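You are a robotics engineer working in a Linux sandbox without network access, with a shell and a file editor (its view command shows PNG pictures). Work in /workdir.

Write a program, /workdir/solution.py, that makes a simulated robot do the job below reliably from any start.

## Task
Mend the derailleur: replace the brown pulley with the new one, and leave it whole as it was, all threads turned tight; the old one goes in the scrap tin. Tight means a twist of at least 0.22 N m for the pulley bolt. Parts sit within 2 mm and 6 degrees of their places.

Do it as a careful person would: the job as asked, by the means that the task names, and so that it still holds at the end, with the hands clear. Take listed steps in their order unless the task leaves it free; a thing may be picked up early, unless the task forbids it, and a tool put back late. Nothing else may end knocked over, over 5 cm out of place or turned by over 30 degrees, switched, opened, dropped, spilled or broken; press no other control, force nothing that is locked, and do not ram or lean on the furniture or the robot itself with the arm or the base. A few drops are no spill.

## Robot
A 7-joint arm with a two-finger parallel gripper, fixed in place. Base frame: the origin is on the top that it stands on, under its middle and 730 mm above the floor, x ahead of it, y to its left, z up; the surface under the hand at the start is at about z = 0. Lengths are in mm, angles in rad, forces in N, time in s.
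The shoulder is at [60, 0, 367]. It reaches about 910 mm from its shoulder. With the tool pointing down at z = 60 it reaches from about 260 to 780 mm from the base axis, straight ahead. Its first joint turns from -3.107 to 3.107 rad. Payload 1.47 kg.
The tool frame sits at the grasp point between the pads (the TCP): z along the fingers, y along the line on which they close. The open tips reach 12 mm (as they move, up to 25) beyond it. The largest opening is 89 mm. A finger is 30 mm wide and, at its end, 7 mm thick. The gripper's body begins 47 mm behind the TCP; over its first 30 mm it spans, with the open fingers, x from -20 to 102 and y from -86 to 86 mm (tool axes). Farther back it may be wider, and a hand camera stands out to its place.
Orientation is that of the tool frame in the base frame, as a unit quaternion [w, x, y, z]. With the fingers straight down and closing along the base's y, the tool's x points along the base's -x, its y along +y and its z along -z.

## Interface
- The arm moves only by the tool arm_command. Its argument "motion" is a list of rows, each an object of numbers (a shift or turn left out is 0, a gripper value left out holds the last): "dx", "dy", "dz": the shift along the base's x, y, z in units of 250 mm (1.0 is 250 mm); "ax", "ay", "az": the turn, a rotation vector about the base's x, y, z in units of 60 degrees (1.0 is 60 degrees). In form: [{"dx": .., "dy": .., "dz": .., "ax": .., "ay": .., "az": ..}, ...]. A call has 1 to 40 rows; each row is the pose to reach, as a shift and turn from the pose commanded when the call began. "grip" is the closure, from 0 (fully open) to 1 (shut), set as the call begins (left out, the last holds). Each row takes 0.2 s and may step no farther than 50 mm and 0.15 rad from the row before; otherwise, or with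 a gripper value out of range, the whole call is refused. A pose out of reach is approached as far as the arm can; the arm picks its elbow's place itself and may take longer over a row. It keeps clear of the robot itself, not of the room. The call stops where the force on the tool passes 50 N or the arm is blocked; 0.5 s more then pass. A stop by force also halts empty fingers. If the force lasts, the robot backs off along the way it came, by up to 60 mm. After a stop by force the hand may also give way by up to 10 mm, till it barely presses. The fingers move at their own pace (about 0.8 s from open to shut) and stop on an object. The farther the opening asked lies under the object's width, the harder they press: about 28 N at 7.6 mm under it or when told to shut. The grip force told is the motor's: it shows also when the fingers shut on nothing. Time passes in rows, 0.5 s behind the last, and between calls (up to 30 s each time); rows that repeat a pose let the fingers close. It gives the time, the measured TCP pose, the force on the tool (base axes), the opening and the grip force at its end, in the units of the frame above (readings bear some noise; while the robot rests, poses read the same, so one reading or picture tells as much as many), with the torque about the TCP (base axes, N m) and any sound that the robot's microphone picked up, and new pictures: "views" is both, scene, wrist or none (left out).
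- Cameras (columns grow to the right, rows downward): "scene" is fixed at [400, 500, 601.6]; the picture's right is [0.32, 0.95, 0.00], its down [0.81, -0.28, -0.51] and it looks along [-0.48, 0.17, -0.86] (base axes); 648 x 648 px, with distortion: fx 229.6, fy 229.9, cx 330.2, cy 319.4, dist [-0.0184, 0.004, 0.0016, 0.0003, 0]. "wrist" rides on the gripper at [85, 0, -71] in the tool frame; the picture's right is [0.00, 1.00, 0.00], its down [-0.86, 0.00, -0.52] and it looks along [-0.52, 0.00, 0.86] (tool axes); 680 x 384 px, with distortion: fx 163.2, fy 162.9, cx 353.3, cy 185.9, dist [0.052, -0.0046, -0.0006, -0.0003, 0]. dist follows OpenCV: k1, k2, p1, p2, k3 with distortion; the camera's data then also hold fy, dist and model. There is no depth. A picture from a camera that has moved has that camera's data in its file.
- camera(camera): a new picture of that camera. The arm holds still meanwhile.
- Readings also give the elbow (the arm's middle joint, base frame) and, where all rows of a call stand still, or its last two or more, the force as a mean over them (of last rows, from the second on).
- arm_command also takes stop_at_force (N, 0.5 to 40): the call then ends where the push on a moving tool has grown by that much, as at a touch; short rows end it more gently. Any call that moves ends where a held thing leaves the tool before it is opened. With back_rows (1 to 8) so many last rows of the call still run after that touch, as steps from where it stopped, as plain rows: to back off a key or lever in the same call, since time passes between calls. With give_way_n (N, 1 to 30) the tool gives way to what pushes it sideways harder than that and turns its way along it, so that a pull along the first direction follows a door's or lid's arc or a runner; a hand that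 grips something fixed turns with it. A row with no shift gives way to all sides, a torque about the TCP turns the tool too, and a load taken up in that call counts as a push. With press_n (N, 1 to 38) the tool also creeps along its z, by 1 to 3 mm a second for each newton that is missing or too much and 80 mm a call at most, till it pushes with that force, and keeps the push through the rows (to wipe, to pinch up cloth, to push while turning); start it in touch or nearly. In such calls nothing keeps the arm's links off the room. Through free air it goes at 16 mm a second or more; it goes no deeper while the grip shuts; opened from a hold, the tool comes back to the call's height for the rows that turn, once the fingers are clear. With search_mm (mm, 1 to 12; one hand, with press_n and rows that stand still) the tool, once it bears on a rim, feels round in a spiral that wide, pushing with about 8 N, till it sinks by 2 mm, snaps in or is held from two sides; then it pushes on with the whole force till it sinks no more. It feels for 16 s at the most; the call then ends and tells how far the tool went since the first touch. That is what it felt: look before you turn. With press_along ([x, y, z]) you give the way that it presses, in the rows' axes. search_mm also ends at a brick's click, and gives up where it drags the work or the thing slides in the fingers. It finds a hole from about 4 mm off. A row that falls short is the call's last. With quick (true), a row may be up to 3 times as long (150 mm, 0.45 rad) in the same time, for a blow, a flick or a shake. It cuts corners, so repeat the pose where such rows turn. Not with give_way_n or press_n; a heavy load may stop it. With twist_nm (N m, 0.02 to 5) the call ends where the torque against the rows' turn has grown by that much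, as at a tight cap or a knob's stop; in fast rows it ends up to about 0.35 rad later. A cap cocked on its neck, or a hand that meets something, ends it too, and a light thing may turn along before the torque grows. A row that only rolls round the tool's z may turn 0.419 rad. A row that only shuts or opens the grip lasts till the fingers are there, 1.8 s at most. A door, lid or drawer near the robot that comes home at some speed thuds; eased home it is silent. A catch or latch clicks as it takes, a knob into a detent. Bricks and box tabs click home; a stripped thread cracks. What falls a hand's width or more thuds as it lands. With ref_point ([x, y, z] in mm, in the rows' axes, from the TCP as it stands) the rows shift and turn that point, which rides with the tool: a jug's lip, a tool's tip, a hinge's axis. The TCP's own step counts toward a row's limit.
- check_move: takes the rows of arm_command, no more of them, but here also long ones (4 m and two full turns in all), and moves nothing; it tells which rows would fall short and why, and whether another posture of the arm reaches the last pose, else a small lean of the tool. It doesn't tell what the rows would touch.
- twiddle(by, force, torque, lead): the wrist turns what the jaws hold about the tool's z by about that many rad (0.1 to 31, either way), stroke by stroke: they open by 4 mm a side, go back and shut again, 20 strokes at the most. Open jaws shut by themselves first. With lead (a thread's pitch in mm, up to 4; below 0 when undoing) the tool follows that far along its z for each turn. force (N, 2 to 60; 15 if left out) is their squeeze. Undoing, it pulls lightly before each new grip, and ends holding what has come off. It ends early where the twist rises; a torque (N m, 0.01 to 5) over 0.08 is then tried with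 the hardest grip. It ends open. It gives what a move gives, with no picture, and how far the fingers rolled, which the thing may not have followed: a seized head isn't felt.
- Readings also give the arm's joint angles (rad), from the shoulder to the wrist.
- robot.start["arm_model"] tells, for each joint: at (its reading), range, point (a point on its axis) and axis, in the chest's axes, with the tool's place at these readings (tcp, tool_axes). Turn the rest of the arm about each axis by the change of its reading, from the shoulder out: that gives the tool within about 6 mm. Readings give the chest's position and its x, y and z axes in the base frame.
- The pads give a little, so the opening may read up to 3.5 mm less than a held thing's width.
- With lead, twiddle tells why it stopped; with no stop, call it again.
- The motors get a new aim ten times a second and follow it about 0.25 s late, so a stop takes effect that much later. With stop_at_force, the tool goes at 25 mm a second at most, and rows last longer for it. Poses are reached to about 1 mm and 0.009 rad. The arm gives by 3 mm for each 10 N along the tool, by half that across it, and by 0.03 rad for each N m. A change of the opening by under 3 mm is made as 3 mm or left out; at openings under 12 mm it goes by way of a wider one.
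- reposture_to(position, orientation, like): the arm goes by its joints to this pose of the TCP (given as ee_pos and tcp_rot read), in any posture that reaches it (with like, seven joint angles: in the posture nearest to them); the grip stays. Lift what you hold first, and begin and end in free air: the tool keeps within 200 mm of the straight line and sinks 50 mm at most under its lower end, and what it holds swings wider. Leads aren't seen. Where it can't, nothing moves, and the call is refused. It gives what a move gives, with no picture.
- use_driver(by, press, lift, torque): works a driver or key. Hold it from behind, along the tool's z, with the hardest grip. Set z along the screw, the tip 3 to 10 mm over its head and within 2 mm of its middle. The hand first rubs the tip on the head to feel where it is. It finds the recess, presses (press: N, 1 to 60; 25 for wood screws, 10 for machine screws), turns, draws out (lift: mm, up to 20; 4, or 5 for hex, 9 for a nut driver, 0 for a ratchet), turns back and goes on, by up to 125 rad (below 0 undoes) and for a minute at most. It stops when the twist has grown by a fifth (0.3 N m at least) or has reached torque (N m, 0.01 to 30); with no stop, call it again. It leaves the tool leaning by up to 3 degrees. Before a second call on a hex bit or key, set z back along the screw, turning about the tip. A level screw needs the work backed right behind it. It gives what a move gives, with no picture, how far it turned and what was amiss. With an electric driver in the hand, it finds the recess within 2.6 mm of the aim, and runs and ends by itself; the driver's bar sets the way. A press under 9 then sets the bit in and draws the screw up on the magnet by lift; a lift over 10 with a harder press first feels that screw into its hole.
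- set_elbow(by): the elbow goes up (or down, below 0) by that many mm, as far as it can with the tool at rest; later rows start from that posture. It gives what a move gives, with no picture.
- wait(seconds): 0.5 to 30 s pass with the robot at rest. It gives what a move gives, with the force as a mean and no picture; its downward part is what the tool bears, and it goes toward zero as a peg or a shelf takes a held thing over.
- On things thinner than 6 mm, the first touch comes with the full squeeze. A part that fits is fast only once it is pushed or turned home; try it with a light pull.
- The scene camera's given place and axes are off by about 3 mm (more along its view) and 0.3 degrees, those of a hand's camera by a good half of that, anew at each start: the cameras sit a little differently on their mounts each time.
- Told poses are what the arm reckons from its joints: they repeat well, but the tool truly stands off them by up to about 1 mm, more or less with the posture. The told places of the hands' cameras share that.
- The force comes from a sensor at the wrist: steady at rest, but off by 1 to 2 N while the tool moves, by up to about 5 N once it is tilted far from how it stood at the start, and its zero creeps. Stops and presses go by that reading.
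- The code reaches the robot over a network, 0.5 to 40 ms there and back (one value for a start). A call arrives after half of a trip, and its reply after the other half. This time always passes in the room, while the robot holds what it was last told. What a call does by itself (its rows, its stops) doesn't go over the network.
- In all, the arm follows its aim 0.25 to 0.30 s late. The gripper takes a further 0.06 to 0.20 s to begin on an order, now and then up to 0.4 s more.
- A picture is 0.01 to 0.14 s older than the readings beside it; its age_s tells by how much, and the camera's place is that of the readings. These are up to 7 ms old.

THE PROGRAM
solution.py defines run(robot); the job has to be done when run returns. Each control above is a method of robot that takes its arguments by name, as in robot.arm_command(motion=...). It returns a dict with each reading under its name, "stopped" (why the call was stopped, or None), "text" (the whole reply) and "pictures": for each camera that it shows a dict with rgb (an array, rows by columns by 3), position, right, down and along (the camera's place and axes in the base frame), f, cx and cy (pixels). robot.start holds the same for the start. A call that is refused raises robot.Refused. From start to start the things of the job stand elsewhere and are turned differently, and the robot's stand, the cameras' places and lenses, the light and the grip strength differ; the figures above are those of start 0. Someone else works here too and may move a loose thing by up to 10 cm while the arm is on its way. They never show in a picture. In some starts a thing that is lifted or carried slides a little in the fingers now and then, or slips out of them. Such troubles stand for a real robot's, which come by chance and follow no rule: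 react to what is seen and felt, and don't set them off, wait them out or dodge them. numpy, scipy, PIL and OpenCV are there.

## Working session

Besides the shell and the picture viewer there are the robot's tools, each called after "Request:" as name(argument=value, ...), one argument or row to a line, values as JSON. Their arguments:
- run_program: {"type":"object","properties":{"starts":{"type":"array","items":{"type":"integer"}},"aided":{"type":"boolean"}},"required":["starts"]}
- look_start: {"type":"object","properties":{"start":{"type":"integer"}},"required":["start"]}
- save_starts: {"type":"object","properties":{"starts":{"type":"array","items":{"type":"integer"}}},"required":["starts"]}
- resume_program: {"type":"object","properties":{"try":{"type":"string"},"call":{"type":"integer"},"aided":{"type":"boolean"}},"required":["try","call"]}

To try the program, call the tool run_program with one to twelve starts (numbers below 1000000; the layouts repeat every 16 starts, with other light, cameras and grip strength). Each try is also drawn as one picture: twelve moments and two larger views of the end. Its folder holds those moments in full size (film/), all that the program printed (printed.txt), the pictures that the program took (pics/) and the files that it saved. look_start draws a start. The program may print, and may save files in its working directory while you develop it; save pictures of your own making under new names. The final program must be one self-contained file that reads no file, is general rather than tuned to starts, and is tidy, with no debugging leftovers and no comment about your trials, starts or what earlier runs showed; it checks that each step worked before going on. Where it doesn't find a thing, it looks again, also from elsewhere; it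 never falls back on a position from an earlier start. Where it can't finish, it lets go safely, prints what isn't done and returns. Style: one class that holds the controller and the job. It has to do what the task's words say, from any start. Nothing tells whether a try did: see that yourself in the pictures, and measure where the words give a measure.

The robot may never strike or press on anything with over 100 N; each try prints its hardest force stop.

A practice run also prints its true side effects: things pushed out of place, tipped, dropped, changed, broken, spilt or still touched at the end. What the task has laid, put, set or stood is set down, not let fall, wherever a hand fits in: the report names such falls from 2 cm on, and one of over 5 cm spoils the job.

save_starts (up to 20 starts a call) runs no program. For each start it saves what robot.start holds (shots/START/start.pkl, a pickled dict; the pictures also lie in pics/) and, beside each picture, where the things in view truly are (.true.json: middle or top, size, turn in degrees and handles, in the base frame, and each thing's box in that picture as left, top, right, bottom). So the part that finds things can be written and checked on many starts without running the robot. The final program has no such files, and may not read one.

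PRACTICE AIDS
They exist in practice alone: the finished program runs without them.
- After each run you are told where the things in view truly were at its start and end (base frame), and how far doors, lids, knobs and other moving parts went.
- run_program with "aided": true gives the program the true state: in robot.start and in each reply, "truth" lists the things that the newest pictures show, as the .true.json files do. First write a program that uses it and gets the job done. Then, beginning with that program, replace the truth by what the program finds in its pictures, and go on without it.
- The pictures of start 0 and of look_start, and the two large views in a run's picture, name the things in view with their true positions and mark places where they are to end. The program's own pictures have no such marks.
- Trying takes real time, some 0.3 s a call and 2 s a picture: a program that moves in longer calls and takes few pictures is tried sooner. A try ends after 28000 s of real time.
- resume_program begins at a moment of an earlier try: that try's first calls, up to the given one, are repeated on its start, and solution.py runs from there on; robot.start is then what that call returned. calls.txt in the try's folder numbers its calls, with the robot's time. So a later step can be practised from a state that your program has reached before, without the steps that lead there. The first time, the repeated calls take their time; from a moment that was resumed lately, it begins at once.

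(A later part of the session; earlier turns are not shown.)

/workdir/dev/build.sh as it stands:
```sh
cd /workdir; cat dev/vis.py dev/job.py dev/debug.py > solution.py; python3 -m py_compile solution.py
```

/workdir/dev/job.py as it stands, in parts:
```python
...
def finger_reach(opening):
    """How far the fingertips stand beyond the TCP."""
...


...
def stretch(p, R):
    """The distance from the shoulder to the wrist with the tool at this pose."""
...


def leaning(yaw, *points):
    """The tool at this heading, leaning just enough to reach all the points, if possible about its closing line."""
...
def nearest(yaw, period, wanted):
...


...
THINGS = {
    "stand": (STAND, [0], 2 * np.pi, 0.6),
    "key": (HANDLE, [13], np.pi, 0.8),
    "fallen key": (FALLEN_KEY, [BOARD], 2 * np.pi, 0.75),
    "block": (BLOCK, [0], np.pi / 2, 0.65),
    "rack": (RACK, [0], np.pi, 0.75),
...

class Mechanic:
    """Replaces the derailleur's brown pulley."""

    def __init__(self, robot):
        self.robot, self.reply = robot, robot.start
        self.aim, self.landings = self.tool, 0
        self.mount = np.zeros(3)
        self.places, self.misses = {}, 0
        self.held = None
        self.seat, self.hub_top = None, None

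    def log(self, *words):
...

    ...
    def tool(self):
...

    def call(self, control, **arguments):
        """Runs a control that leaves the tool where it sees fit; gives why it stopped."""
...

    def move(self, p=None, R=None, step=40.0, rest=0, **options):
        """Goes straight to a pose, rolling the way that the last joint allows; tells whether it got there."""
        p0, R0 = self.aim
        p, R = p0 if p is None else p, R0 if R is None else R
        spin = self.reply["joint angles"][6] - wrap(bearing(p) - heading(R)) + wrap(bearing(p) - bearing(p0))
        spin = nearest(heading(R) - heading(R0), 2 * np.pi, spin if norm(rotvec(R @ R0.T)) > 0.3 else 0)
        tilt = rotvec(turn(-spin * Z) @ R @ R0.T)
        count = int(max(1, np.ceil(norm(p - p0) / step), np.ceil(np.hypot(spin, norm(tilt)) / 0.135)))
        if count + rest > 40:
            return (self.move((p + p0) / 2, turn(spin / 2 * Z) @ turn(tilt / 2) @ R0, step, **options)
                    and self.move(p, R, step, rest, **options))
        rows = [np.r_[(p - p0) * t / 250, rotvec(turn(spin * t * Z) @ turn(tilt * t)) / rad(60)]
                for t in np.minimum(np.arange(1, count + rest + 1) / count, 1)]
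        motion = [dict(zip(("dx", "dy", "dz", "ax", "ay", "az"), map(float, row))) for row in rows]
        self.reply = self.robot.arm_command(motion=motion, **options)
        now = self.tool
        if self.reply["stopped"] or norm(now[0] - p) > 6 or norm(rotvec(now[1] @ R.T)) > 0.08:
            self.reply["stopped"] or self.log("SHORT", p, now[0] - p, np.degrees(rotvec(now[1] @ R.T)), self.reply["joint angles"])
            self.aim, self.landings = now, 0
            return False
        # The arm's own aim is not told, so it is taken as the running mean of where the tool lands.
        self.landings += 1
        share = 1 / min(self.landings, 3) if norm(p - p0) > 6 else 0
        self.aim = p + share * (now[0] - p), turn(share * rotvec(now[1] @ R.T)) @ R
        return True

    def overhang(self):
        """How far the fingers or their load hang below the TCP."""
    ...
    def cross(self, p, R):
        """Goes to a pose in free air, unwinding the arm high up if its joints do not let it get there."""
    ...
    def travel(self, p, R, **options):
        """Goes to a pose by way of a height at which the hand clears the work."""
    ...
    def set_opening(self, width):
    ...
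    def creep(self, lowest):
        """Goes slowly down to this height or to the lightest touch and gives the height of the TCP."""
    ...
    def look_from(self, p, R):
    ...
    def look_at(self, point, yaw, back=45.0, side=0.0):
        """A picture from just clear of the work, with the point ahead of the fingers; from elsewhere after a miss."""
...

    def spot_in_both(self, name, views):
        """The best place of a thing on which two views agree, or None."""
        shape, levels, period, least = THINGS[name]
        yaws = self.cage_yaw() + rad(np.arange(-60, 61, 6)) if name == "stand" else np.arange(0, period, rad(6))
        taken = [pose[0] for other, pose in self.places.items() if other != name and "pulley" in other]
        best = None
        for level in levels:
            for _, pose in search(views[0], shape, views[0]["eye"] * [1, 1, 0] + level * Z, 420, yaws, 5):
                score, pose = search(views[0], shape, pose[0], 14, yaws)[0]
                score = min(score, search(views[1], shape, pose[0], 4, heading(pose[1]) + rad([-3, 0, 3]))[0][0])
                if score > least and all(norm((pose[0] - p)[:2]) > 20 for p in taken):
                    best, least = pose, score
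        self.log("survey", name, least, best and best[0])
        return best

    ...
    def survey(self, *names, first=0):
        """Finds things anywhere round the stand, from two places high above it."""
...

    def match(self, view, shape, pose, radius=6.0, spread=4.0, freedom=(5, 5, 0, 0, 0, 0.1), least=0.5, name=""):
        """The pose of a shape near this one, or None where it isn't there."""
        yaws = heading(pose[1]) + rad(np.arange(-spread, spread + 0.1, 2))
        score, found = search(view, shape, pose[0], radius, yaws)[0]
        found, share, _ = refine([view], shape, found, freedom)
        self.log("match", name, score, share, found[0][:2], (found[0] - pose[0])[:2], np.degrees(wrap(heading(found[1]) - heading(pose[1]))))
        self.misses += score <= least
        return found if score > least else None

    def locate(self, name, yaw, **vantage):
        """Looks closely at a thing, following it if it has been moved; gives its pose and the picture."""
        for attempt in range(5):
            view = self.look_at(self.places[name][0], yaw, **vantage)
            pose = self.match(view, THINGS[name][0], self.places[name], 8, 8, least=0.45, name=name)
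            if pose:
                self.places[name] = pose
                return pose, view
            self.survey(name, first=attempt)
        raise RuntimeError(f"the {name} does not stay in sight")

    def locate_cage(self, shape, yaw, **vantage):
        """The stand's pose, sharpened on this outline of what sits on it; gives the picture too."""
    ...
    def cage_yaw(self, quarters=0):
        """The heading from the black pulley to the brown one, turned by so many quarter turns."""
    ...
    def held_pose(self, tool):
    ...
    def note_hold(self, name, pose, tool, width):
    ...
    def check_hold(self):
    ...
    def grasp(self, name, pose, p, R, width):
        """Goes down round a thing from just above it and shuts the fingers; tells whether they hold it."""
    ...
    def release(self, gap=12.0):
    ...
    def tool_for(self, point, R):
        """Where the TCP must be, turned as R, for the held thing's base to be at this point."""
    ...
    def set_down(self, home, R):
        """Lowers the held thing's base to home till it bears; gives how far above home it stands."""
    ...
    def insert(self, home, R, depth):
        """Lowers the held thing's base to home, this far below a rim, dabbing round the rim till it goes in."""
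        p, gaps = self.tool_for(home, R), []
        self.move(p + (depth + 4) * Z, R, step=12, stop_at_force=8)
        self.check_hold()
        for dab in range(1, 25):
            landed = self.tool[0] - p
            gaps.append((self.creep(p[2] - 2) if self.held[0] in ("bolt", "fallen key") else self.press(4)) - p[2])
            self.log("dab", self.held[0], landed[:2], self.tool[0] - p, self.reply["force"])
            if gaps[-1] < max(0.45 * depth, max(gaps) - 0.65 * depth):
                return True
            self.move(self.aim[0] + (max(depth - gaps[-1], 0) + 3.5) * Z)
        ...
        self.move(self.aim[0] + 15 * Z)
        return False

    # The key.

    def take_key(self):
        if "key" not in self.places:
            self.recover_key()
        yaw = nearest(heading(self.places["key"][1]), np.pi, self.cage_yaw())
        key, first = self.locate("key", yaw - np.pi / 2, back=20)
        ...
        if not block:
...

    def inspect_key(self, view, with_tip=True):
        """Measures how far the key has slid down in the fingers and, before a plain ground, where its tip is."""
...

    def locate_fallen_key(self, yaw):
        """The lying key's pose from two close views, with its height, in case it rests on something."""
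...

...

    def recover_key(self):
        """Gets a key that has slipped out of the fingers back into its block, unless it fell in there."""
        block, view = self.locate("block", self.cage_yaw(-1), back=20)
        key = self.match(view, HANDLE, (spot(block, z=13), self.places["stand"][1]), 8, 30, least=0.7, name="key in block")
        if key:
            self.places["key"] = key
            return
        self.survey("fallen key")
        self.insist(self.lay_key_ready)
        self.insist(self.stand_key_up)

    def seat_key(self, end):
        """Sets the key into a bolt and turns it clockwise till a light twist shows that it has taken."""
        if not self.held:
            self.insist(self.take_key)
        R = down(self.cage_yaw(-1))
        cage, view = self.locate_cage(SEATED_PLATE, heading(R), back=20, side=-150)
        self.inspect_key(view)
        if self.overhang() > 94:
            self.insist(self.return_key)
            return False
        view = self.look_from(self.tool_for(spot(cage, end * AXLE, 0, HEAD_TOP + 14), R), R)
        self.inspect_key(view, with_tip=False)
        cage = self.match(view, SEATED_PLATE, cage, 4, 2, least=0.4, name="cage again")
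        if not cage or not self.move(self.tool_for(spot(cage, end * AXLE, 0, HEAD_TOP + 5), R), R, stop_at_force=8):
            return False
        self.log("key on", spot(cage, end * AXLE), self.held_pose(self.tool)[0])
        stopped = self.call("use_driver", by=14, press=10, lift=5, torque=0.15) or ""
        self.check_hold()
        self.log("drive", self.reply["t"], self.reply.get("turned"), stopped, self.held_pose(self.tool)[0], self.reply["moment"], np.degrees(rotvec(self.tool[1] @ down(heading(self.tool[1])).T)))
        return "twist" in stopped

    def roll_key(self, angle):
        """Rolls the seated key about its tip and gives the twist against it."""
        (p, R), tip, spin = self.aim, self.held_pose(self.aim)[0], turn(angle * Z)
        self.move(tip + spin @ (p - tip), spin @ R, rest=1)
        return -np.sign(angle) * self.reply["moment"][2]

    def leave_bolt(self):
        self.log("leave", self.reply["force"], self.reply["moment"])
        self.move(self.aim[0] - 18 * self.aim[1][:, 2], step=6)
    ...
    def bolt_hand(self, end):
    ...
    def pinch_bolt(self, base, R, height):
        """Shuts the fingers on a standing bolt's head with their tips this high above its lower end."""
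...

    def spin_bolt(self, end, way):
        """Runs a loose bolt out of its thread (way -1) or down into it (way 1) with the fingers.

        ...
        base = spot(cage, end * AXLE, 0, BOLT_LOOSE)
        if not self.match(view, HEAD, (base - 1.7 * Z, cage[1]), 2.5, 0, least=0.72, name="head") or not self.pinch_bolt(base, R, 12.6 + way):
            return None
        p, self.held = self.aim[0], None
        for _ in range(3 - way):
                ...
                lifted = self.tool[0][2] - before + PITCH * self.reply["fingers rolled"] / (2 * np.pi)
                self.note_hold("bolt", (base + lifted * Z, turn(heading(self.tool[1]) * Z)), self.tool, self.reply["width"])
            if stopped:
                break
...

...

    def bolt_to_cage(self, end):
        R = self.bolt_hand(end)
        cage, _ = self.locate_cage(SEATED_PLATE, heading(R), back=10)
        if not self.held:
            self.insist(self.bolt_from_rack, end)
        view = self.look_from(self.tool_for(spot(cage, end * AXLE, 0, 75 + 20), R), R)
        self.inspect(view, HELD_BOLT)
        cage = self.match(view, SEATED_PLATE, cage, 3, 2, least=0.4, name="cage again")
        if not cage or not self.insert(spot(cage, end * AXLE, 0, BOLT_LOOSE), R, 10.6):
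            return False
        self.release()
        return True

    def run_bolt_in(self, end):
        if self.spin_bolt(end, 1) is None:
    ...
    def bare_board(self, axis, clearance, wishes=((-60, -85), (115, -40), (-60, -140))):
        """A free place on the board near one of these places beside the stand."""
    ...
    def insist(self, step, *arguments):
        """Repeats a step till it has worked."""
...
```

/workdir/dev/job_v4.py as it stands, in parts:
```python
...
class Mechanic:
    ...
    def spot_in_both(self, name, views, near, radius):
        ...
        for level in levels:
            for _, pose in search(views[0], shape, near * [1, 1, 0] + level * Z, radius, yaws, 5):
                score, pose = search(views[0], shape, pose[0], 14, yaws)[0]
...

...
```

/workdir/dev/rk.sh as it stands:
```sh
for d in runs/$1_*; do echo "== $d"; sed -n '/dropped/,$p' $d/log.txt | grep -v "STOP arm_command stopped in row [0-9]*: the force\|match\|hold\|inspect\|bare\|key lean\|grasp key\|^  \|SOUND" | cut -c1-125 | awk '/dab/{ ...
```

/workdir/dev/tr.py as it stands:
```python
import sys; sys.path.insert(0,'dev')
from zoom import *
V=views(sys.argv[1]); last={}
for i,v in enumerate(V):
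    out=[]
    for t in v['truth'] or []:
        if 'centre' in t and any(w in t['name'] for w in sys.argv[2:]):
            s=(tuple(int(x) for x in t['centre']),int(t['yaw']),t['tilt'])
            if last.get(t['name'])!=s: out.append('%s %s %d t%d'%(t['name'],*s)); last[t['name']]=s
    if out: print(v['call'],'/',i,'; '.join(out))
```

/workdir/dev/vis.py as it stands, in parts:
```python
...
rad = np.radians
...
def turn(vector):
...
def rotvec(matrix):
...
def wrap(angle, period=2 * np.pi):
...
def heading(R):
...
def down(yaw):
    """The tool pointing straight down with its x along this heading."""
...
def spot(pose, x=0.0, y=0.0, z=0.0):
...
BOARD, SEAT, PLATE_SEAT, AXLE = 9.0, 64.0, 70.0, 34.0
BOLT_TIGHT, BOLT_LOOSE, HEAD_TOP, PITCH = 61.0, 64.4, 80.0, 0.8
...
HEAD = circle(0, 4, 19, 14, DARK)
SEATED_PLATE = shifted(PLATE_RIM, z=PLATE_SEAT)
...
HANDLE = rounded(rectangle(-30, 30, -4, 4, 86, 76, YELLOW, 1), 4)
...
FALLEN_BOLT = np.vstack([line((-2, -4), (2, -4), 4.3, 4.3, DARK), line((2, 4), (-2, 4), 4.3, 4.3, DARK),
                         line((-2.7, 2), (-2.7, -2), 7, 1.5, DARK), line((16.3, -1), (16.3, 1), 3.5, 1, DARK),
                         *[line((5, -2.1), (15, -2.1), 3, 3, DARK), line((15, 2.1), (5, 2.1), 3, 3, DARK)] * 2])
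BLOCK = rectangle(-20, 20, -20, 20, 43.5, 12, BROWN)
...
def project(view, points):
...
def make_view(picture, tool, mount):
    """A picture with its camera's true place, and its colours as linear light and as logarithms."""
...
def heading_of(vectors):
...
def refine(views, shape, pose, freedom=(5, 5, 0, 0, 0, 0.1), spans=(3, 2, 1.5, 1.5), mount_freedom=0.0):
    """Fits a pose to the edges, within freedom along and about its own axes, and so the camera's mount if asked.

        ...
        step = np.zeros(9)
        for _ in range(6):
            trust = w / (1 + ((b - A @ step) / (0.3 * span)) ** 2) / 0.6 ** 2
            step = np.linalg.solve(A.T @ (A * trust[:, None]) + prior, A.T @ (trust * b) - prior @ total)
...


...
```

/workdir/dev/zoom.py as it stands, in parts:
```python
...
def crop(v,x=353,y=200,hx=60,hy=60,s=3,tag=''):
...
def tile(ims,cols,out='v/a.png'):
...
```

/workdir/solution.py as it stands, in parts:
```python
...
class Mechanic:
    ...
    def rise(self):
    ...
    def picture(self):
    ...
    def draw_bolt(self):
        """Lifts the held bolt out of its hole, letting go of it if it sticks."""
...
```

```bash
cd /workdir; cp dev/job.py dev/job_v5.py; cp dev/vis.py dev/vis_v5.py; cat > /tmp/ed.py <<'E'
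import re
s=open('dev/job.py').read()
def rep(a,b,n=1):
    global s
    assert s.count(a)==n,(a,s.count(a))
    s=s.replace(a,b)
def cut(a,b,new):
    global s
    i=s.index(a); j=s.index(b,i)
    s=s[:i]+new+s[j:]
rep('''    "block": (BLOCK''','''    "fallen bolt": (FALLEN_BOLT, [BOARD, 19, 75], 2 * np.pi, 0.76),
    "block": (BLOCK''')
rep('''

class Mechanic:''','''
# Fallen things: where the tip lies, the shaft's dip, the grips (along, up, width) from above and from behind,
# and the hand's lean in the second.
FALLEN = {
    "fallen key": ((81, 0, 8), 0, (36, 3.5, 4.2), (0, 1.7, 68.3), rad(45)),
    "fallen bolt": ((16.3, 0, 2), rad(8.5), (0, 0, 8), (0.7, 0, 8), rad(55)),
}


class Mechanic:''')
rep('''        self.held = None
        self.seat, self.hub_top = None, None''','''        self.held, self.racked = None, set()
        self.seat, self.hub_top = None, None''')
rep('def spot_in_both(self, name, views):','def spot_in_both(self, name, views, radius=420):')
rep('level * Z, 420, yaws, 5)','level * Z, radius, yaws, 5)')
rep('pose[0], 14, yaws)[0]','pose[0], radius / 30, yaws)[0]')
rep('shape, pose[0], 4, heading(pose[1])','shape, pose[0], radius / 100, heading(pose[1])')
rep('''    def match(self, view''','''    def find_bolt(self):
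        """Looks for a lying bolt round the cage and the rack, from close by; tells whether there is one."""
        for x, y in ((0, -100), (0, 0), (110, -70), (-110, -70), (10, -180), (0, 70)):
            point = spot(self.places["stand"], x, y)
            views = [self.look_at(point, self.cage_yaw(-1), side=side) for side in (-35, 35)]
            pose = self.spot_in_both("fallen bolt", views, 130)
            if pose:
                self.places["fallen bolt"] = pose
                return True
        return False

    def match(self, view''')
rep('''            self.survey(name, first=attempt)
''','''            if name == "fallen bolt":
                self.find_bolt()
            else:
                self.survey(name, first=attempt)
''')
rep('''self.held[0] in ("bolt", "fallen key") else''','''self.held[0] in ("bolt", *FALLEN) else''')
cut('    def locate_fallen_key','    def roll_key','''    def recover_key(self):
        """Gets a key that has slipped out of the fingers back into its block, unless it fell in there."""
        block, view = self.locate("block", self.cage_yaw(-1), back=20)
        key = spot(block, z=13), self.places["stand"][1]
        if not self.held:
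            standing = self.match(view, HANDLE, key, 8, 30, least=0.7, name="key in block")
            if standing:
                self.places["key"] = standing
                return True
            self.survey("fallen key")
            if not self.pick_fallen("fallen key"):
                return False
        if not self.stand_up(key[0], self.cage_yaw(1), 31):
            return False
        self.places["key"] = key
        return True

    def screw_key_on(self, head, R):
        """Dabs the key round a bolt's head, rolling it clockwise, till a light twist shows that it has taken."""
        rows = [{"az": -k / 20} for k in range(1, 31)]
        centre, dab = head, 0
        for _ in range(18):
            p = self.tool_for(spot((centre, down(2.4 * dab)), 0.75 * np.sqrt(dab)), R)
            self.move(p + 3.5 * Z, R, stop_at_force=8)
            self.creep(p[2] - 5)
            touch = self.held_pose(self.tool)[0]
            stopped = self.call("arm_command", motion=rows, press_n=4, press_along=[0, 0, -1], twist_nm=0.12,
                                ref_point=(R @ self.held[1][0]).tolist())
            self.check_hold()
            tip = self.held_pose(self.tool)[0]
            self.log("seat", dab, (touch - head) @ R, (tip - head) @ R, np.degrees(wrap(heading(self.tool[1]) - heading(R))), self.reply["force"], self.reply["moment"][2], (stopped or "")[:60])
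            if stopped:
                return True
            centre, dab = (np.r_[tip[:2], head[2]], 0) if tip[2] < head[2] - 2.8 and dab else (centre, dab + 1)
            self.move(self.aim[0] + 9 * Z, step=4)
        return False

    def seat_key(self, end):
        if not self.held:
            self.insist(self.take_key)
        cage, view = self.locate_cage(SEATED_PLATE, self.cage_yaw(-1), back=20, side=-150)
        self.inspect_key(view)
        if self.overhang() > 94:
            self.insist(self.return_key)
            return False
        R = down(self.cage_yaw(-2 / 3))
        view = self.look_from(self.tool_for(spot(cage, end * AXLE, 0, HEAD_TOP + 14), R), R)
        self.inspect_key(view, with_tip=False)
        cage = self.match(view, SEATED_PLATE, cage, 4, 2, least=0.4, name="cage again")
        return bool(cage) and self.screw_key_on(spot(cage, end * AXLE, 0, HEAD_TOP), R)

''')
rep('''            self.recover_key()
''','''            self.insist(self.recover_key)
''')
rep('''    # The key.
''','''    # Things that have slipped out of the fingers.

    def locate_fallen(self, name, yaw):
        """A lying thing's pose from two close views, with its height, in case it rests on something."""
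        views = [self.locate(name, yaw, back=20, side=side)[1] for side in (-40, 40)]
        p, R = refine(views, THINGS[name][0], self.places[name], (8, 8, 10, 0.02, 0.2, 0.1), (5, 3, 2, 1.5, 1.5))[0]
        self.log("fallen", p, np.degrees(heading(R)), np.degrees(rotvec(turn(-heading(R) * Z) @ R)))
        return p, turn(heading(R) * Z)

    def grip_fallen(self, name, lying, R, grip, corner):
        """Feels down beside a lying thing and takes it this far toward the lower corner of the fingertips."""
        (tip, dip), (along, up, width) = FALLEN[name][:2], grip
        p = spot(lying, along, 0, up) - R @ [-corner * np.sign(R[2, 0].round(3)), 0, finger_reach(width)]
        self.set_opening(width + 14)
        self.travel(p + 15 * Z, R, stop_at_force=8)
        self.creep(p[2] - 1.2)
        self.log("crept", self.tool[0] - p, self.reply["joint angles"])
        pose = spot(lying, *tip), lying[1] @ turn((dip - np.pi / 2) * Y)
        return self.grasp(name, pose, self.aim[0] + 1.2 * Z, R, width)

    def pick_fallen(self, name):
        """Lays a fallen thing where there is room behind it, and takes it again with the hand leaning over from there."""
        tip, dip, above, behind, lean = FALLEN[name]
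        stand = self.places["stand"]
        ready = self.bare_board(40 * stand[1][:, 0], 26, ((-70, -95),)) - 31 * stand[1][:, 0], stand[1]
        yaw = nearest(heading(self.places[name][1]), np.pi, heading_of(self.places[name][0] - stand[0]))
        lying = self.locate_fallen(name, yaw)
        R = leaning(nearest(heading(lying[1]), np.pi, yaw), *(spot(lying, above[0], 0, z) for z in (25, 150)))
        if not self.grip_fallen(name, lying, R, above, 11):
            return False
        R = ready[1] @ turn((dip - np.pi / 2) * Y) @ self.held[1][1].T
        self.travel(self.tool_for(spot(ready, *tip) + 40 * Z, R), R)
        self.set_down(spot(ready, *tip), R)
        self.release(20)
        self.places[name] = ready
        p, R = self.locate_fallen(name, self.cage_yaw())
        return self.grip_fallen(name, (np.r_[p[:2], BOARD], R), down(heading(R)) @ turn(lean * Y), behind, 15)

    def stand_up(self, home, yaw, depth):
        """Sets what was picked up lying upright into a hole, the hand now leaning over from this heading."""
        R = turn(yaw * Z) @ self.held[1][1].T
        self.travel(self.tool_for(home + (depth + 16) * Z, R), R)
        self.log("joints", self.reply["joint angles"])
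        if not self.insert(home, R, depth):
            return False
        self.release(21)
        self.move(self.aim[0] + 150 * Z)
        self.cross(self.aim[0], down(self.cage_yaw()))
        return True

    # The key.
''')
rep('''    def spin_bolt(self''','''    def sees_head(self, view, cage, end):
        return self.match(view, HEAD, (spot(cage, end * AXLE, 0, BOLT_LOOSE - 1.7), cage[1]), 2.5, 0, least=0.72, name="head")

    def spin_bolt(self''')
cut('        if not self.match(view, HEAD, (base - 1.7','        p, self.held = self.aim[0], None','''        if not self.sees_head(view, cage, end):
            self.insist(self.bolt_to_cage, end)
            return None
        if not self.pinch_bolt(base, R, 12.6 + way):
            return None
''')
rep('''                self.note_hold("bolt", (base + lifted * Z, turn(heading(self.tool[1]) * Z)), self.tool, self.reply["width"])
''','''                closing = self.tool[1][:, 1]
                tip = base + lifted * Z + ((self.tool[0] - base) @ closing) * closing
                self.note_hold("bolt", (tip, turn(heading(self.tool[1]) * Z)), self.tool, self.reply["width"])
''')
rep('''            return False
        self.release()
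        return True

    def bolt_from_rack''','''            return False
        self.release()
        self.racked.add(end)
        return True

    def bolt_from_rack''')
cut('    def bolt_to_cage','        view = self.look_from(self.tool_for(spot(cage, end * AXLE, 0, 75 + 20)','''    def bolt_to_cage(self, end):
        """Gets a bolt into its hole in the cage, from the rack or from wherever it has got to."""
        R = self.bolt_hand(end)
        cage, view = self.locate_cage(SEATED_PLATE, heading(R), back=10)
        if not self.held:
            astray = end not in self.racked
            self.racked.discard(end)
            if astray and self.sees_head(view, cage, end):
                return True
            if not (self.pick_fallen("fallen bolt") if astray and self.find_bolt() else self.bolt_from_rack(end)):
                return False
        if self.held[0] == "fallen bolt":
            return self.stand_up(spot(cage, end * AXLE, 0, 75 - 6.5), self.cage_yaw(0.75 * (end - 1)), 6.5)
''')
rep('for _ in range(6):\n            try','for _ in range(8):\n            try')
open('dev/job.py','w').write(s)
E
python3 /tmp/ed.py; sh dev/build.sh; cat > /tmp/t.py <<'E'
import sys; sys.path.insert(0,'/workdir')
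src=open('/workdir/dev/vis.py').read()+open('/workdir/dev/job.py').read(); exec(src)
for c in ((315,406),(315,478),(244,548),(279,512),(280,443),(209,512)):
    st=np.r_[c,0.],turn(rad(135)*Z)
    held=(down(0)@turn(rad(55)*Y)).T@turn(rad(8.5-90)*Y)
    row=[]
    for end in (1,-1):
        for q in ((0,0.3,-0.3) if end>0 else (-1.5,-1.25,-1)):
            R=turn((rad(135)+q*np.pi/2)*Z)@held.T
            row.append([round(stretch(spot(st,end*34,0,z)-R@[-12,0,23],R)) for z in (84,150)])
    R=down(rad(135))@turn(rad(55)*Y)
    print(c,row,round(stretch(spot(st,-101,-95,9)-R@[-15,0,25],R)))
E
python3 /tmp/t.py
```

```text
(315, 406) [[470, 469], [411, 409], [517, 518], [491, 491], [520, 522], [535, 538]] 562
(315, 478) [[539, 539], [481, 479], [585, 587], [541, 542], [575, 576], [593, 595]] 593
(244, 548) [[597, 597], [541, 540], [638, 639], [553, 553], [592, 593], [618, 620]] 576
(279, 512) [[566, 566], [509, 507], [609, 611], [544, 544], [580, 582], [603, 605]] 581
(280, 443) [[498, 498], [441, 439], [543, 544], [492, 493], [526, 527], [545, 547]] 548
(209, 512) [[559, 559], [505, 503], [597, 599], [504, 503], [544, 545], [570, 572]] 530
```

```bash
cd /workdir; cat > dev/exp.py <<'E'


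def _exp(self):
    self.insist(self.prepare)
    self.log("=== STEP 1 x")
    self.insist(self.loosen, 1)
    self.insist(self.loosen, -1)
    self.insist(self.return_key)
    for end, (x, y) in ((1, (20, -75)), (-1, (-10, -32)), (1, (25, -135))):
        for _ in range(3):
            if not self.held:
                self.spin_bolt(end, -1)
        self.draw_bolt()
        self.rise()
        self.travel(spot(self.places["stand"], x, y, 137), self.aim[1])
        self.set_opening(30)
        self.held = None
        self.picture()
        self.log("=== dropped")
        self.insist(self.bolt_to_cage, end)
    self.insist(self.run_bolt_in, 1)
    self.insist(self.run_bolt_in, -1)
    self.insist(self.tighten, 1)
    self.insist(self.tighten, -1)
    self.insist(self.return_key)


Mechanic.work = _exp
E
sh dev/build.sh; cat dev/exp.py >> solution.py
```

```text
(no output)
```

Request:
run_program(
  starts=[64,62],
  aided=true,
)

```text
start 64: the program ran to its end; ended at 851 s after 412 calls; force stops 0; side effects: none; picture: runs/034_start64/film.png
truly, at the start (base frame, mm): black pulley middle [232.0, 489.0, 68.0], turned 135.0 degrees; new pulley middle [159.0, 704.0, 23.0], turned 135.0 degrees; cage plate middle [208.0, 513.0, 77.0], turned 135.0 degrees; pulley bolt middle [232.0, 489.0, 70.0], turned 135.0 degrees; pulley bolt middle [184.0, 537.0, 70.0], turned 135.0 degrees; brown pulley middle [184.0, 537.0, 68.0], turned 135.0 degrees; scrap tin top [421.0, 414.0, 13.0], turned 135.0 degrees; clamped derailleur middle [214.0, 483.0, 38.0], turned 135.0 degrees; derailleur leaflet middle [153.0, 257.0, 133.0], turned 133.0 degrees; scrap tin middle [421.0, 414.0, 21.0], turned 135.0 degrees; repair board middle [237.0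, 541.0, 22.0], turned 135.0 degrees; tee handle hex key middle [47.0, 634.0, 58.0], turned 135.0 degrees
truly, at the end (base frame, mm): black pulley middle [232.0, 489.0, 68.0], turned 135.0 degrees; new pulley middle [159.0, 704.0, 23.0], turned 135.0 degrees; cage plate middle [208.0, 513.0, 77.0], turned 135.0 degrees; brown pulley middle [184.0, 537.0, 68.0], turned 131.0 degrees; scrap tin top [421.0, 414.0, 13.0], turned 135.0 degrees; repair board middle [237.0, 541.0, 22.0], turned 135.0 degrees; clamped derailleur middle [213.0, 483.0, 38.0], turned 135.0 degrees; scrap tin middle [421.0, 414.0, 21.0], turned 135.0 degrees; tee handle hex key middle [46.0, 632.0, 58.0], turned 135.0 degrees; derailleur leaflet middle [153.0, 257.0, 133.0], turned 133.0 degrees
~~~~~~~~~~~~~~~~~^^
  File "solution.py", line 1291, in _exp
    self.insist(self.bolt_to_cage, end)
    ~~~~~~~~~~~^^^^^^^^^^^^^^^^^^^^^^^^
  File "solution.py", line 1120, in insist
    raise RuntimeError(step.__name__.replace("_", " ") + " does not work")
RuntimeError: bolt to cage does not work

start 62: the program ran to its end; ended at 967 s after 503 calls; force stops 0; side effects: none; picture: runs/034_start62/film.png
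truly, at the start (base frame, mm): black pulley middle [268.0, 524.0, 68.0], turned 135.0 degrees; new pulley middle [194.0, 739.0, 23.0], turned 135.0 degrees; cage plate middle [244.0, 548.0, 77.0], turned 135.0 degrees; pulley bolt middle [268.0, 524.0, 70.0], turned 135.0 degrees; pulley bolt middle [220.0, 572.0, 70.0], turned 135.0 degrees; brown pulley middle [220.0, 572.0, 68.0], turned 135.0 degrees; scrap tin top [456.0, 449.0, 13.0], turned 135.0 degrees; derailleur leaflet middle [155.0, 269.0, 133.0], turned 145.0 degrees; scrap tin middle [456.0, 449.0, 21.0], turned 135.0 degrees
truly, at the end (base frame, mm): black pulley middle [268.0, 524.0, 68.0], turned 138.0 degrees; new pulley middle [195.0, 739.0, 23.0], turned 135.0 degrees; cage plate middle [244.0, 548.0, 78.0], turned 135.0 degrees; pulley bolt middle [264.0, 570.0, 24.0], turned -120.0 degrees; pulley bolt middle [268.0, 596.0, 12.0], turned 176.0 degrees; brown pulley middle [219.0, 572.0, 69.0], turned 129.0 degrees; scrap tin top [456.0, 449.0, 13.0], turned 135.0 degrees; repair board middle [272.0, 576.0, 22.0], turned 135.0 degrees; clamped derailleur middle [249.0, 518.0, 38.0], turned 135.0 degrees; tee handle hex key middle [81.0, 669.0, 58.0], turned 134.0 degrees; scrap tin middle [456.0, 449.0, 21.0], turned 135.0 degrees; derailleur leaflet middle [148.0, 273.0, 133.0], turned 144.0 degrees
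~~~~~~~~~~~~~~~~~^^
  File "solution.py", line 1291, in _exp
    self.insist(self.bolt_to_cage, end)
    ~~~~~~~~~~~^^^^^^^^^^^^^^^^^^^^^^^^
  File "solution.py", line 1120, in insist
    raise RuntimeError(step.__name__.replace("_", " ") + " does not work")
RuntimeError: bolt to cage does not work
```

```bash
cd /workdir; for r in 034_start64 034_start62; do echo == $r; grep "seat \|twists" runs/$r/log.txt | cut -c1-150; done; N=44 sh dev/rk.sh 034; python3 dev/tr.py 034_start64 "pulley bolt" | cut -c1-150 | head -20
```

```text
== 034_start64
36/9 seat 0 [-0.14 0.24 -0.01] [-0.55 -0.07 1.68] -37.64 [0.00 -0.10 0.70] 0.10 stopped in row 15: the torque grew by the amount asked; the 
46/9 twists [0.00 -0.01 -0.00 0.32 0.39 0.29 0.16 0.04 -0.01 0.01]
58/11 seat 0 [0.24 -0.15 -0.54] [-0.40 -0.39 1.66] -37.50 [0.10 0.00 0.60] 0.06 stopped in row 15: the torque grew by the amount asked; the 
68/11 twists [0.00 -0.01 -0.00 0.37 0.38 0.27 0.16 0.02 -0.01 -0.01]
== 034_start62
36/9 seat 0 [-0.05 0.11 0.02] [-0.29 0.49 2.61] -37.63 [0.50 -0.30 0.40] 0.06 stopped in row 15: the torque grew by the amount asked; the 
46/9 twists [0.00 0.01 0.02 0.38 0.40 0.26 0.17 0.06 0.01 0.01]
58/11 seat 0 [0.43 0.02 -0.26] [0.25 0.18 1.94] -37.03 [0.10 -0.20 0.60] 0.11 stopped in row 14: the torque grew by the amount asked; the 
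68/11 twists [0.00 0.01 0.02 0.37 0.37 0.25 0.16 0.04 0.02 0.02]
== runs/034_start62
100/15 === dropped
106/18 survey fallen bolt 0.76 [230.4 590.3 75.0]
114/22 survey fallen bolt 0.79 [353.6 627.1 19.0]
118/24 fallen [356.3 627.6 14.0] 51.57 [-0.15 -4.39 -0.01]
122/24 crept [0.07 0.16 4.41] [0.82 1.32 0.64 0.93 -0.71 1.08 -2.64]
124/24 grasp fallen bolt [-0.10 0.00 -0.40] [-0.10 0.00 -0.50] 0.00 [-0.30 -0.10 0.10] 16.50
125/24 RETRY bolt_to_cage
132/27 survey fallen bolt 0.77 [351.3 625.4 19.0]
138/30 fallen [354.9 626.5 14.2] 53.27 [0.02 -8.52 0.00]
142/30 crept [0.36 0.14 4.28] [1.04 1.21 0.17 0.98 -0.20 0.96 0.28]
144/30 grasp fallen bolt [0.20 0.00 -0.10] [0.20 0.00 -0.10] 0.00 [0.00 -0.10 -0.30] 16.30
145/30 RETRY bolt_to_cage
152/33 survey fallen bolt 0.76 None
156/35 survey fallen bolt 0.76 None
160/37 survey fallen bolt 0.76 None
164/39 survey fallen bolt 0.85 [360.4 632.1 9.00]
170/42 fallen [363.6 635.3 13.6] -145.40 [-0.10 -6.46 -0.01]
174/42 crept [0.39 0.29 4.96] [1.07 1.33 0.13 0.74 -0.16 1.06 0.57]
176/42 grasp fallen bolt [-0.20 -0.40 -0.40] [-0.20 -0.40 -0.50] 0.00 [0.00 0.20 -0.10] 16.30
177/42 RETRY bolt_to_cage
184/45 survey fallen bolt 0.82 [353.3 626.7 19.0]
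190/48 fallen [359.4 630.7 14.9] 54.63 [0.27 -8.91 0.02]
194/48 crept [0.72 0.23 3.63] [1.02 1.24 0.20 0.92 -0.23 0.99 0.26]
196/48 grasp fallen bolt [-0.40 0.00 -0.50] [-0.30 -0.10 -0.50] 0.00 [-0.10 0.10 0.00] 16.30
197/48 RETRY bolt_to_cage
204/51 survey fallen bolt 0.76 None
208/53 survey fallen bolt 0.76 None
212/55 survey fallen bolt 0.76 None
216/57 survey fallen bolt 0.83 [359.4 631.1 9.00]
222/60 fallen [363.5 635.0 14.7] -143.87 [-0.32 -9.54 -0.03]
226/60 crept [0.75 0.00 3.79] [1.05 1.32 0.16 0.77 -0.18 1.04 0.55]
228/60 grasp fallen bolt [-0.90 0.10 0.00] [-1.00 0.10 0.00] 0.00 [0.10 -0.10 0.10] 15.90
229/60 RETRY bolt_to_cage
236/63 survey fallen bolt 0.80 [352.6 623.3 9.00]
242/66 fallen [358.5 630.1 13.1] 54.82 [0.41 -8.71 0.03]
246/66 crept [-0.07 0.11 5.33] [1.02 1.24 0.21 0.93 -0.24 0.99 0.26]
248/66 grasp fallen bolt [0.30 0.10 -0.20] [0.30 0.10 -0.30] 0.00 [0.10 0.20 0.20] 16.30
249/66 RETRY bolt_to_cage
256/69 survey fallen bolt 0.79 [354.4 628.8 19.0]
262/72 fallen [359.1 631.2 13.9] 51.78 [0.27 -6.22 0.01]
266/72 crept [0.15 0.25 4.65] [1.03 1.25 0.21 0.91 -0.23 1.00 0.31]
268/72 grasp fallen bolt [-0.40 0.00 -0.20] [-0.20 0.00 -0.20] 0.00 [0.00 0.00 0.00] 16.40
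269/72 RETRY bolt_to_cage
276/75 survey fallen bolt 0.76 None
== runs/034_start64
101/15 === dropped
107/18 survey fallen bolt 0.77 [327.2 601.9 19.0]
113/21 fallen [327.2 598.8 14.4] -144.57 [0.44 -10.4 0.04]
117/21 crept [-0.25 0.11 4.10] [1.02 1.04 0.18 1.30 -0.22 0.81 0.65]
119/21 grasp fallen bolt [0.00 0.10 -0.50] [0.00 0.20 -0.50] 0.00 [0.10 0.20 0.40] 22.90
120/21 RETRY bolt_to_cage
127/24 survey fallen bolt 0.78 [318.8 592.3 19.0]
133/27 fallen [322.7 593.8 13.9] 55.41 [-0.02 -14.0 -0.00]
137/27 crept [-0.49 -0.00 4.66] [0.98 1.03 0.24 1.34 -0.29 0.80 0.34]
139/27 grasp fallen bolt [0.10 -0.10 -0.40] [0.10 -0.10 -0.50] 0.00 [0.50 0.20 0.40] 23.10
140/27 RETRY bolt_to_cage
147/30 survey fallen bolt 0.76 None
151/32 survey fallen bolt 0.76 None
155/34 survey fallen bolt 0.76 None
159/36 survey fallen bolt 0.87 [255.9 575.2 19.0]
165/39 fallen [254.4 576.9 10.7] 158.52 [-1.70 -0.86 -0.01]
169/39 crept [0.59 0.23 -1.34] [1.21 0.91 0.04 1.58 -0.06 0.65 1.66]
171/39 grasp fallen bolt [0.25 0.34 -0.09] [0.25 0.34 -0.19] 8.20 [0.30 0.30 0.40] 27.70
176/39 set down fallen bolt [-0.24 0.15 1.51] [-0.30 -1.00 4.30]
183/41 fallen [350.0 500.5 7.56] 137.46 [0.33 2.14 -0.01]
187/41 crept [0.35 0.44 0.53] [-0.02 1.38 0.93 1.66 -0.05 0.71 -1.89]
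189/41 grasp fallen bolt [0.20 0.10 -0.20] [0.20 0.10 -0.30] 0.00 [1.00 0.50 0.70] 22.60
190/41 RETRY bolt_to_cage
197/44 survey fallen bolt 0.93 [327.0 507.3 19.0]
203/47 fallen [329.7 501.2 10.6] 46.22 [-0.37 3.42 0.01]
207/47 crept [0.48 0.18 -1.35] [1.28 0.82 -0.21 1.77 0.29 0.57 0.08]
209/47 grasp fallen bolt [0.20 -0.30 0.00] [0.20 -0.40 -0.10] 8.20 [0.40 0.20 0.80] 27.70
214/47 set down fallen bolt [-0.31 -0.02 1.12] [-0.30 -0.90 3.50]
221/49 fallen [370.9 513.8 9.81] 134.22 [-0.08 0.38 0.00]
225/49 crept [0.12 0.28 0.53] [0.32 1.14 0.53 1.55 0.66 0.82 -2.26]
227/49 grasp fallen bolt [0.00 0.00 -0.40] [-0.30 -0.40 0.10] 8.20 [0.90 0.00 0.60] 27.90
230/49 joints [1.52 0.81 -0.02 1.46 -0.35 1.21 -0.68]
1 dabs: 232/49 dab fallen bolt [-0.32 -0.26] [-0.32 0.24 -1.71] [0.10 0.80 1.70]
244/50 grasp bolt [-0.41 -0.18 0.17] [-0.91 0.32 0.17] 8.20 [-1.20 2.30 0.40] 27.60
245/50 twiddle 547.60  36.50 [-1.41 1.12 39.0] 14.30 -14.00
247/50 twiddle 599.30 it has come off its thread and is still held 36.40 [-0.21 0.62 43.5] 8.20 -13.27
253/51 === dropped
259/54 survey fallen bolt 0.77 [208.6 577.1 19.0]
265/57 fallen [205.9 576.7 16.2] 140.65 [-0.06 11.1 0.01]
269/57 crept [1.51 1.20 9.97] [0.90 0.92 0.49 1.63 -0.59 0.74 -0.78]
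271/57 grasp fallen bolt [0.20 -0.10 0.10] [-1.40 -1.60 -0.20] 0.00 [0.00 0.90 0.10] 21.10
272/57 RETRY bolt_to_cage
279/60 survey fallen bolt 0.78 [318.0 592.4 19.0]
285/63 fallen [323.6 595.2 15.0] 52.79 [-0.01 -5.78 -0.00]
4 / 0 pulley bolt (184, 537, 70) 135 t0
14 / 3 pulley bolt (232, 489, 70) 135 t0; pulley bolt (184, 537, 70) 135 t0
16 / 4 pulley bolt (232, 489, 70) 135 t0; pulley bolt (184, 537, 70) 135 t0
18 / 5 pulley bolt (232, 489, 70) 135 t0; pulley bolt (184, 537, 70) 135 t0
20 / 6 pulley bolt (232, 489, 70) 135 t0; pulley bolt (184, 537, 70) 135 t0
23 / 7 pulley bolt (232, 489, 70) 135 t0; pulley bolt (184, 537, 70) 135 t0
30 / 8 pulley bolt (232, 489, 70) 135 t0; pulley bolt (184, 537, 70) 135 t0
33 / 9 pulley bolt (232, 489, 70) 135 t0; pulley bolt (184, 537, 70) 135 t0
52 / 10 pulley bolt (232, 489, 70) 135 t0; pulley bolt (184, 537, 71) 172 t0
55 / 11 pulley bolt (232, 489, 70) 135 t0; pulley bolt (184, 537, 71) 172 t0
77 / 13 pulley bolt (232, 489, 70) 169 t0; pulley bolt (184, 537, 71) 172 t0
87 / 14 pulley bolt (232, 489, 70) 169 t0; pulley bolt (184, 537, 71) 172 t0
101 / 15 pulley bolt (232, 489, 70) 169 t0; pulley bolt (247, 580, 19) -52 t0
103 / 16 pulley bolt (232, 489, 70) 169 t0; pulley bolt (247, 580, 19) -52 t0
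105 / 17 pulley bolt (232, 489, 70) 169 t0; pulley bolt (247, 580, 19) -52 t0
107 / 18 pulley bolt (232, 489, 70) 169 t0; pulley bolt (247, 580, 19) -52 t0
113 / 21 pulley bolt (232, 489, 70) 169 t0; pulley bolt (247, 580, 19) -52 t0
123 / 22 pulley bolt (232, 489, 70) 169 t0; pulley bolt (247, 580, 19) -52 t0
125 / 23 pulley bolt (232, 489, 70) 169 t0; pulley bolt (247, 580, 19) -52 t0
127 / 24 pulley bolt (232, 489, 70) 169 t0; pulley bolt (247, 580, 19) -52 t0
```

```bash
cd /workdir; cat > dev/t20.py <<'E'
import sys,time; sys.path.insert(0,'dev')
from zoom import *
from vis import *
ims=[]
for r in ('034_start64','034_start62'):
    V=views(r); last=None
    for i,v in enumerate(V):
        if i<15: continue
        b=[t for t in (v['truth'] or []) if isinstance(t,dict) and t.get('name')=='pulley bolt']
        if i==15: print(v['truth'][:1])
        s=[(np.round(t['middle']).astype(int).tolist(),t.get('turn_deg')) for t in b]
        if s!=last: print(r,i,s)
        last=s
E
python3 dev/t20.py | cut -c1-220 | head -60; cat dev/tr.py
```

```text
[{'name': 'black pulley', 'centre': [233.0, 489.0, 68.0], 'size': [46.0, 46.0, 8.0], 'yaw': 134.0, 'tilt': 0, 'foot_top_z': [64.0, 72.0]}]
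import sys; sys.path.insert(0,'dev')
from zoom import *
V=views(sys.argv[1]); last={}
for i,v in enumerate(V):
    out=[]
    for t in v['truth'] or []:
        if 'centre' in t and any(w in t['name'] for w in sys.argv[2:]):
            s=(tuple(int(x) for x in t['centre']),int(t['yaw']),t['tilt'])
            if last.get(t['name'])!=s: out.append('%s %s %d t%d'%(t['name'],*s)); last[t['name']]=s
    if out: print(v['call'],'/',i,'; '.join(out))Traceback (most recent call last):
  File "/workdir/dev/t20.py", line 11, in <module>
    s=[(np.round(t['middle']).astype(int).tolist(),t.get('turn_deg')) for t in b]
                 ~^^^^^^^^^^
KeyError: 'middle'
```

```bash
cd /workdir; sed -i "s/t\['middle'\]/t['centre']/; s/t.get('turn_deg')/int(t['yaw']),t['tilt']/; /i==15/d; s/        s=\[/        b=[t for t in b if t['tilt']>10]; s=[/; s/if s!=last: print(r,i,s)/if s and s!=last: print(r,i,s)/; s/last=s/last=s or last/" dev/t20.py; python3 dev/t20.py | cut -c1-150 | head -40
```

```text
034_start64 42 [([334, 506, 12], -51, 82)]
034_start64 48 [([366, 519, 12], 35, 82)]
034_start62 87 [([215, 576, 77], -127, 76)]
034_start62 88 [([264, 570, 24], -120, 82), ([215, 577, 77], -128, 76)]
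034_start62 94 [([264, 570, 24], -120, 82)]
034_start62 95 [([264, 570, 24], -120, 82), ([268, 596, 12], 176, 82)]
```

```bash
cd /workdir; cat > dev/t21.py <<'E'
import sys,time; sys.path.insert(0,'dev')
from zoom import *
from vis import *
ims=[]
for r,i,p in (('034_start64',17,(247,580,19)),('034_start64',18,(247,580,19)),('034_start64',36,(254,577,14)),('034_start64',38,(254,577,14)),('034_start64',40,(345,505,12)),('034_start64',41,(345,505,12)),
  ('034_start64',48,(366,519,12)),('034_start64',49,(366,519,12)),('034_start64',53,(208,577,22)),('034_start64',57,(208,577,22)),('034_start64',20,(327,600,19)),('034_start62',17,(230,590,75)),('034_start62',18,(230,590,75)),('034_start62',38,(360,632,15)),('034_start62',39,(360,632,15)),('034_start62',95,(268,596,12))):
    v=views(r)[i]; w=make_view(v['pic'],v['tool'],v['mount'])
    x,y=project(w,np.array(p,float)).astype(int); ims.append(crop(v,int(np.clip(x,36,644)),int(np.clip(y,36,348)),36,36,2.7,r[9:]+' %d'%i))
tile(ims,8)
E
python3 dev/t21.py; python3 dev/tr.py 034_start62 "pulley bolt" | sed -n 13,16p | cut -c1-150
```

```text
104 / 17 pulley bolt (268, 524, 70) 169 t0; pulley bolt (282, 615, 19) -80 t0
106 / 18 pulley bolt (268, 524, 70) 169 t0; pulley bolt (282, 615, 19) -80 t0
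110 / 20 pulley bolt (268, 524, 70) 169 t0; pulley bolt (282, 615, 19) -80 t0
112 / 21 pulley bolt (268, 524, 70) 169 t0; pulley bolt (282, 615, 19) -80 t0
```

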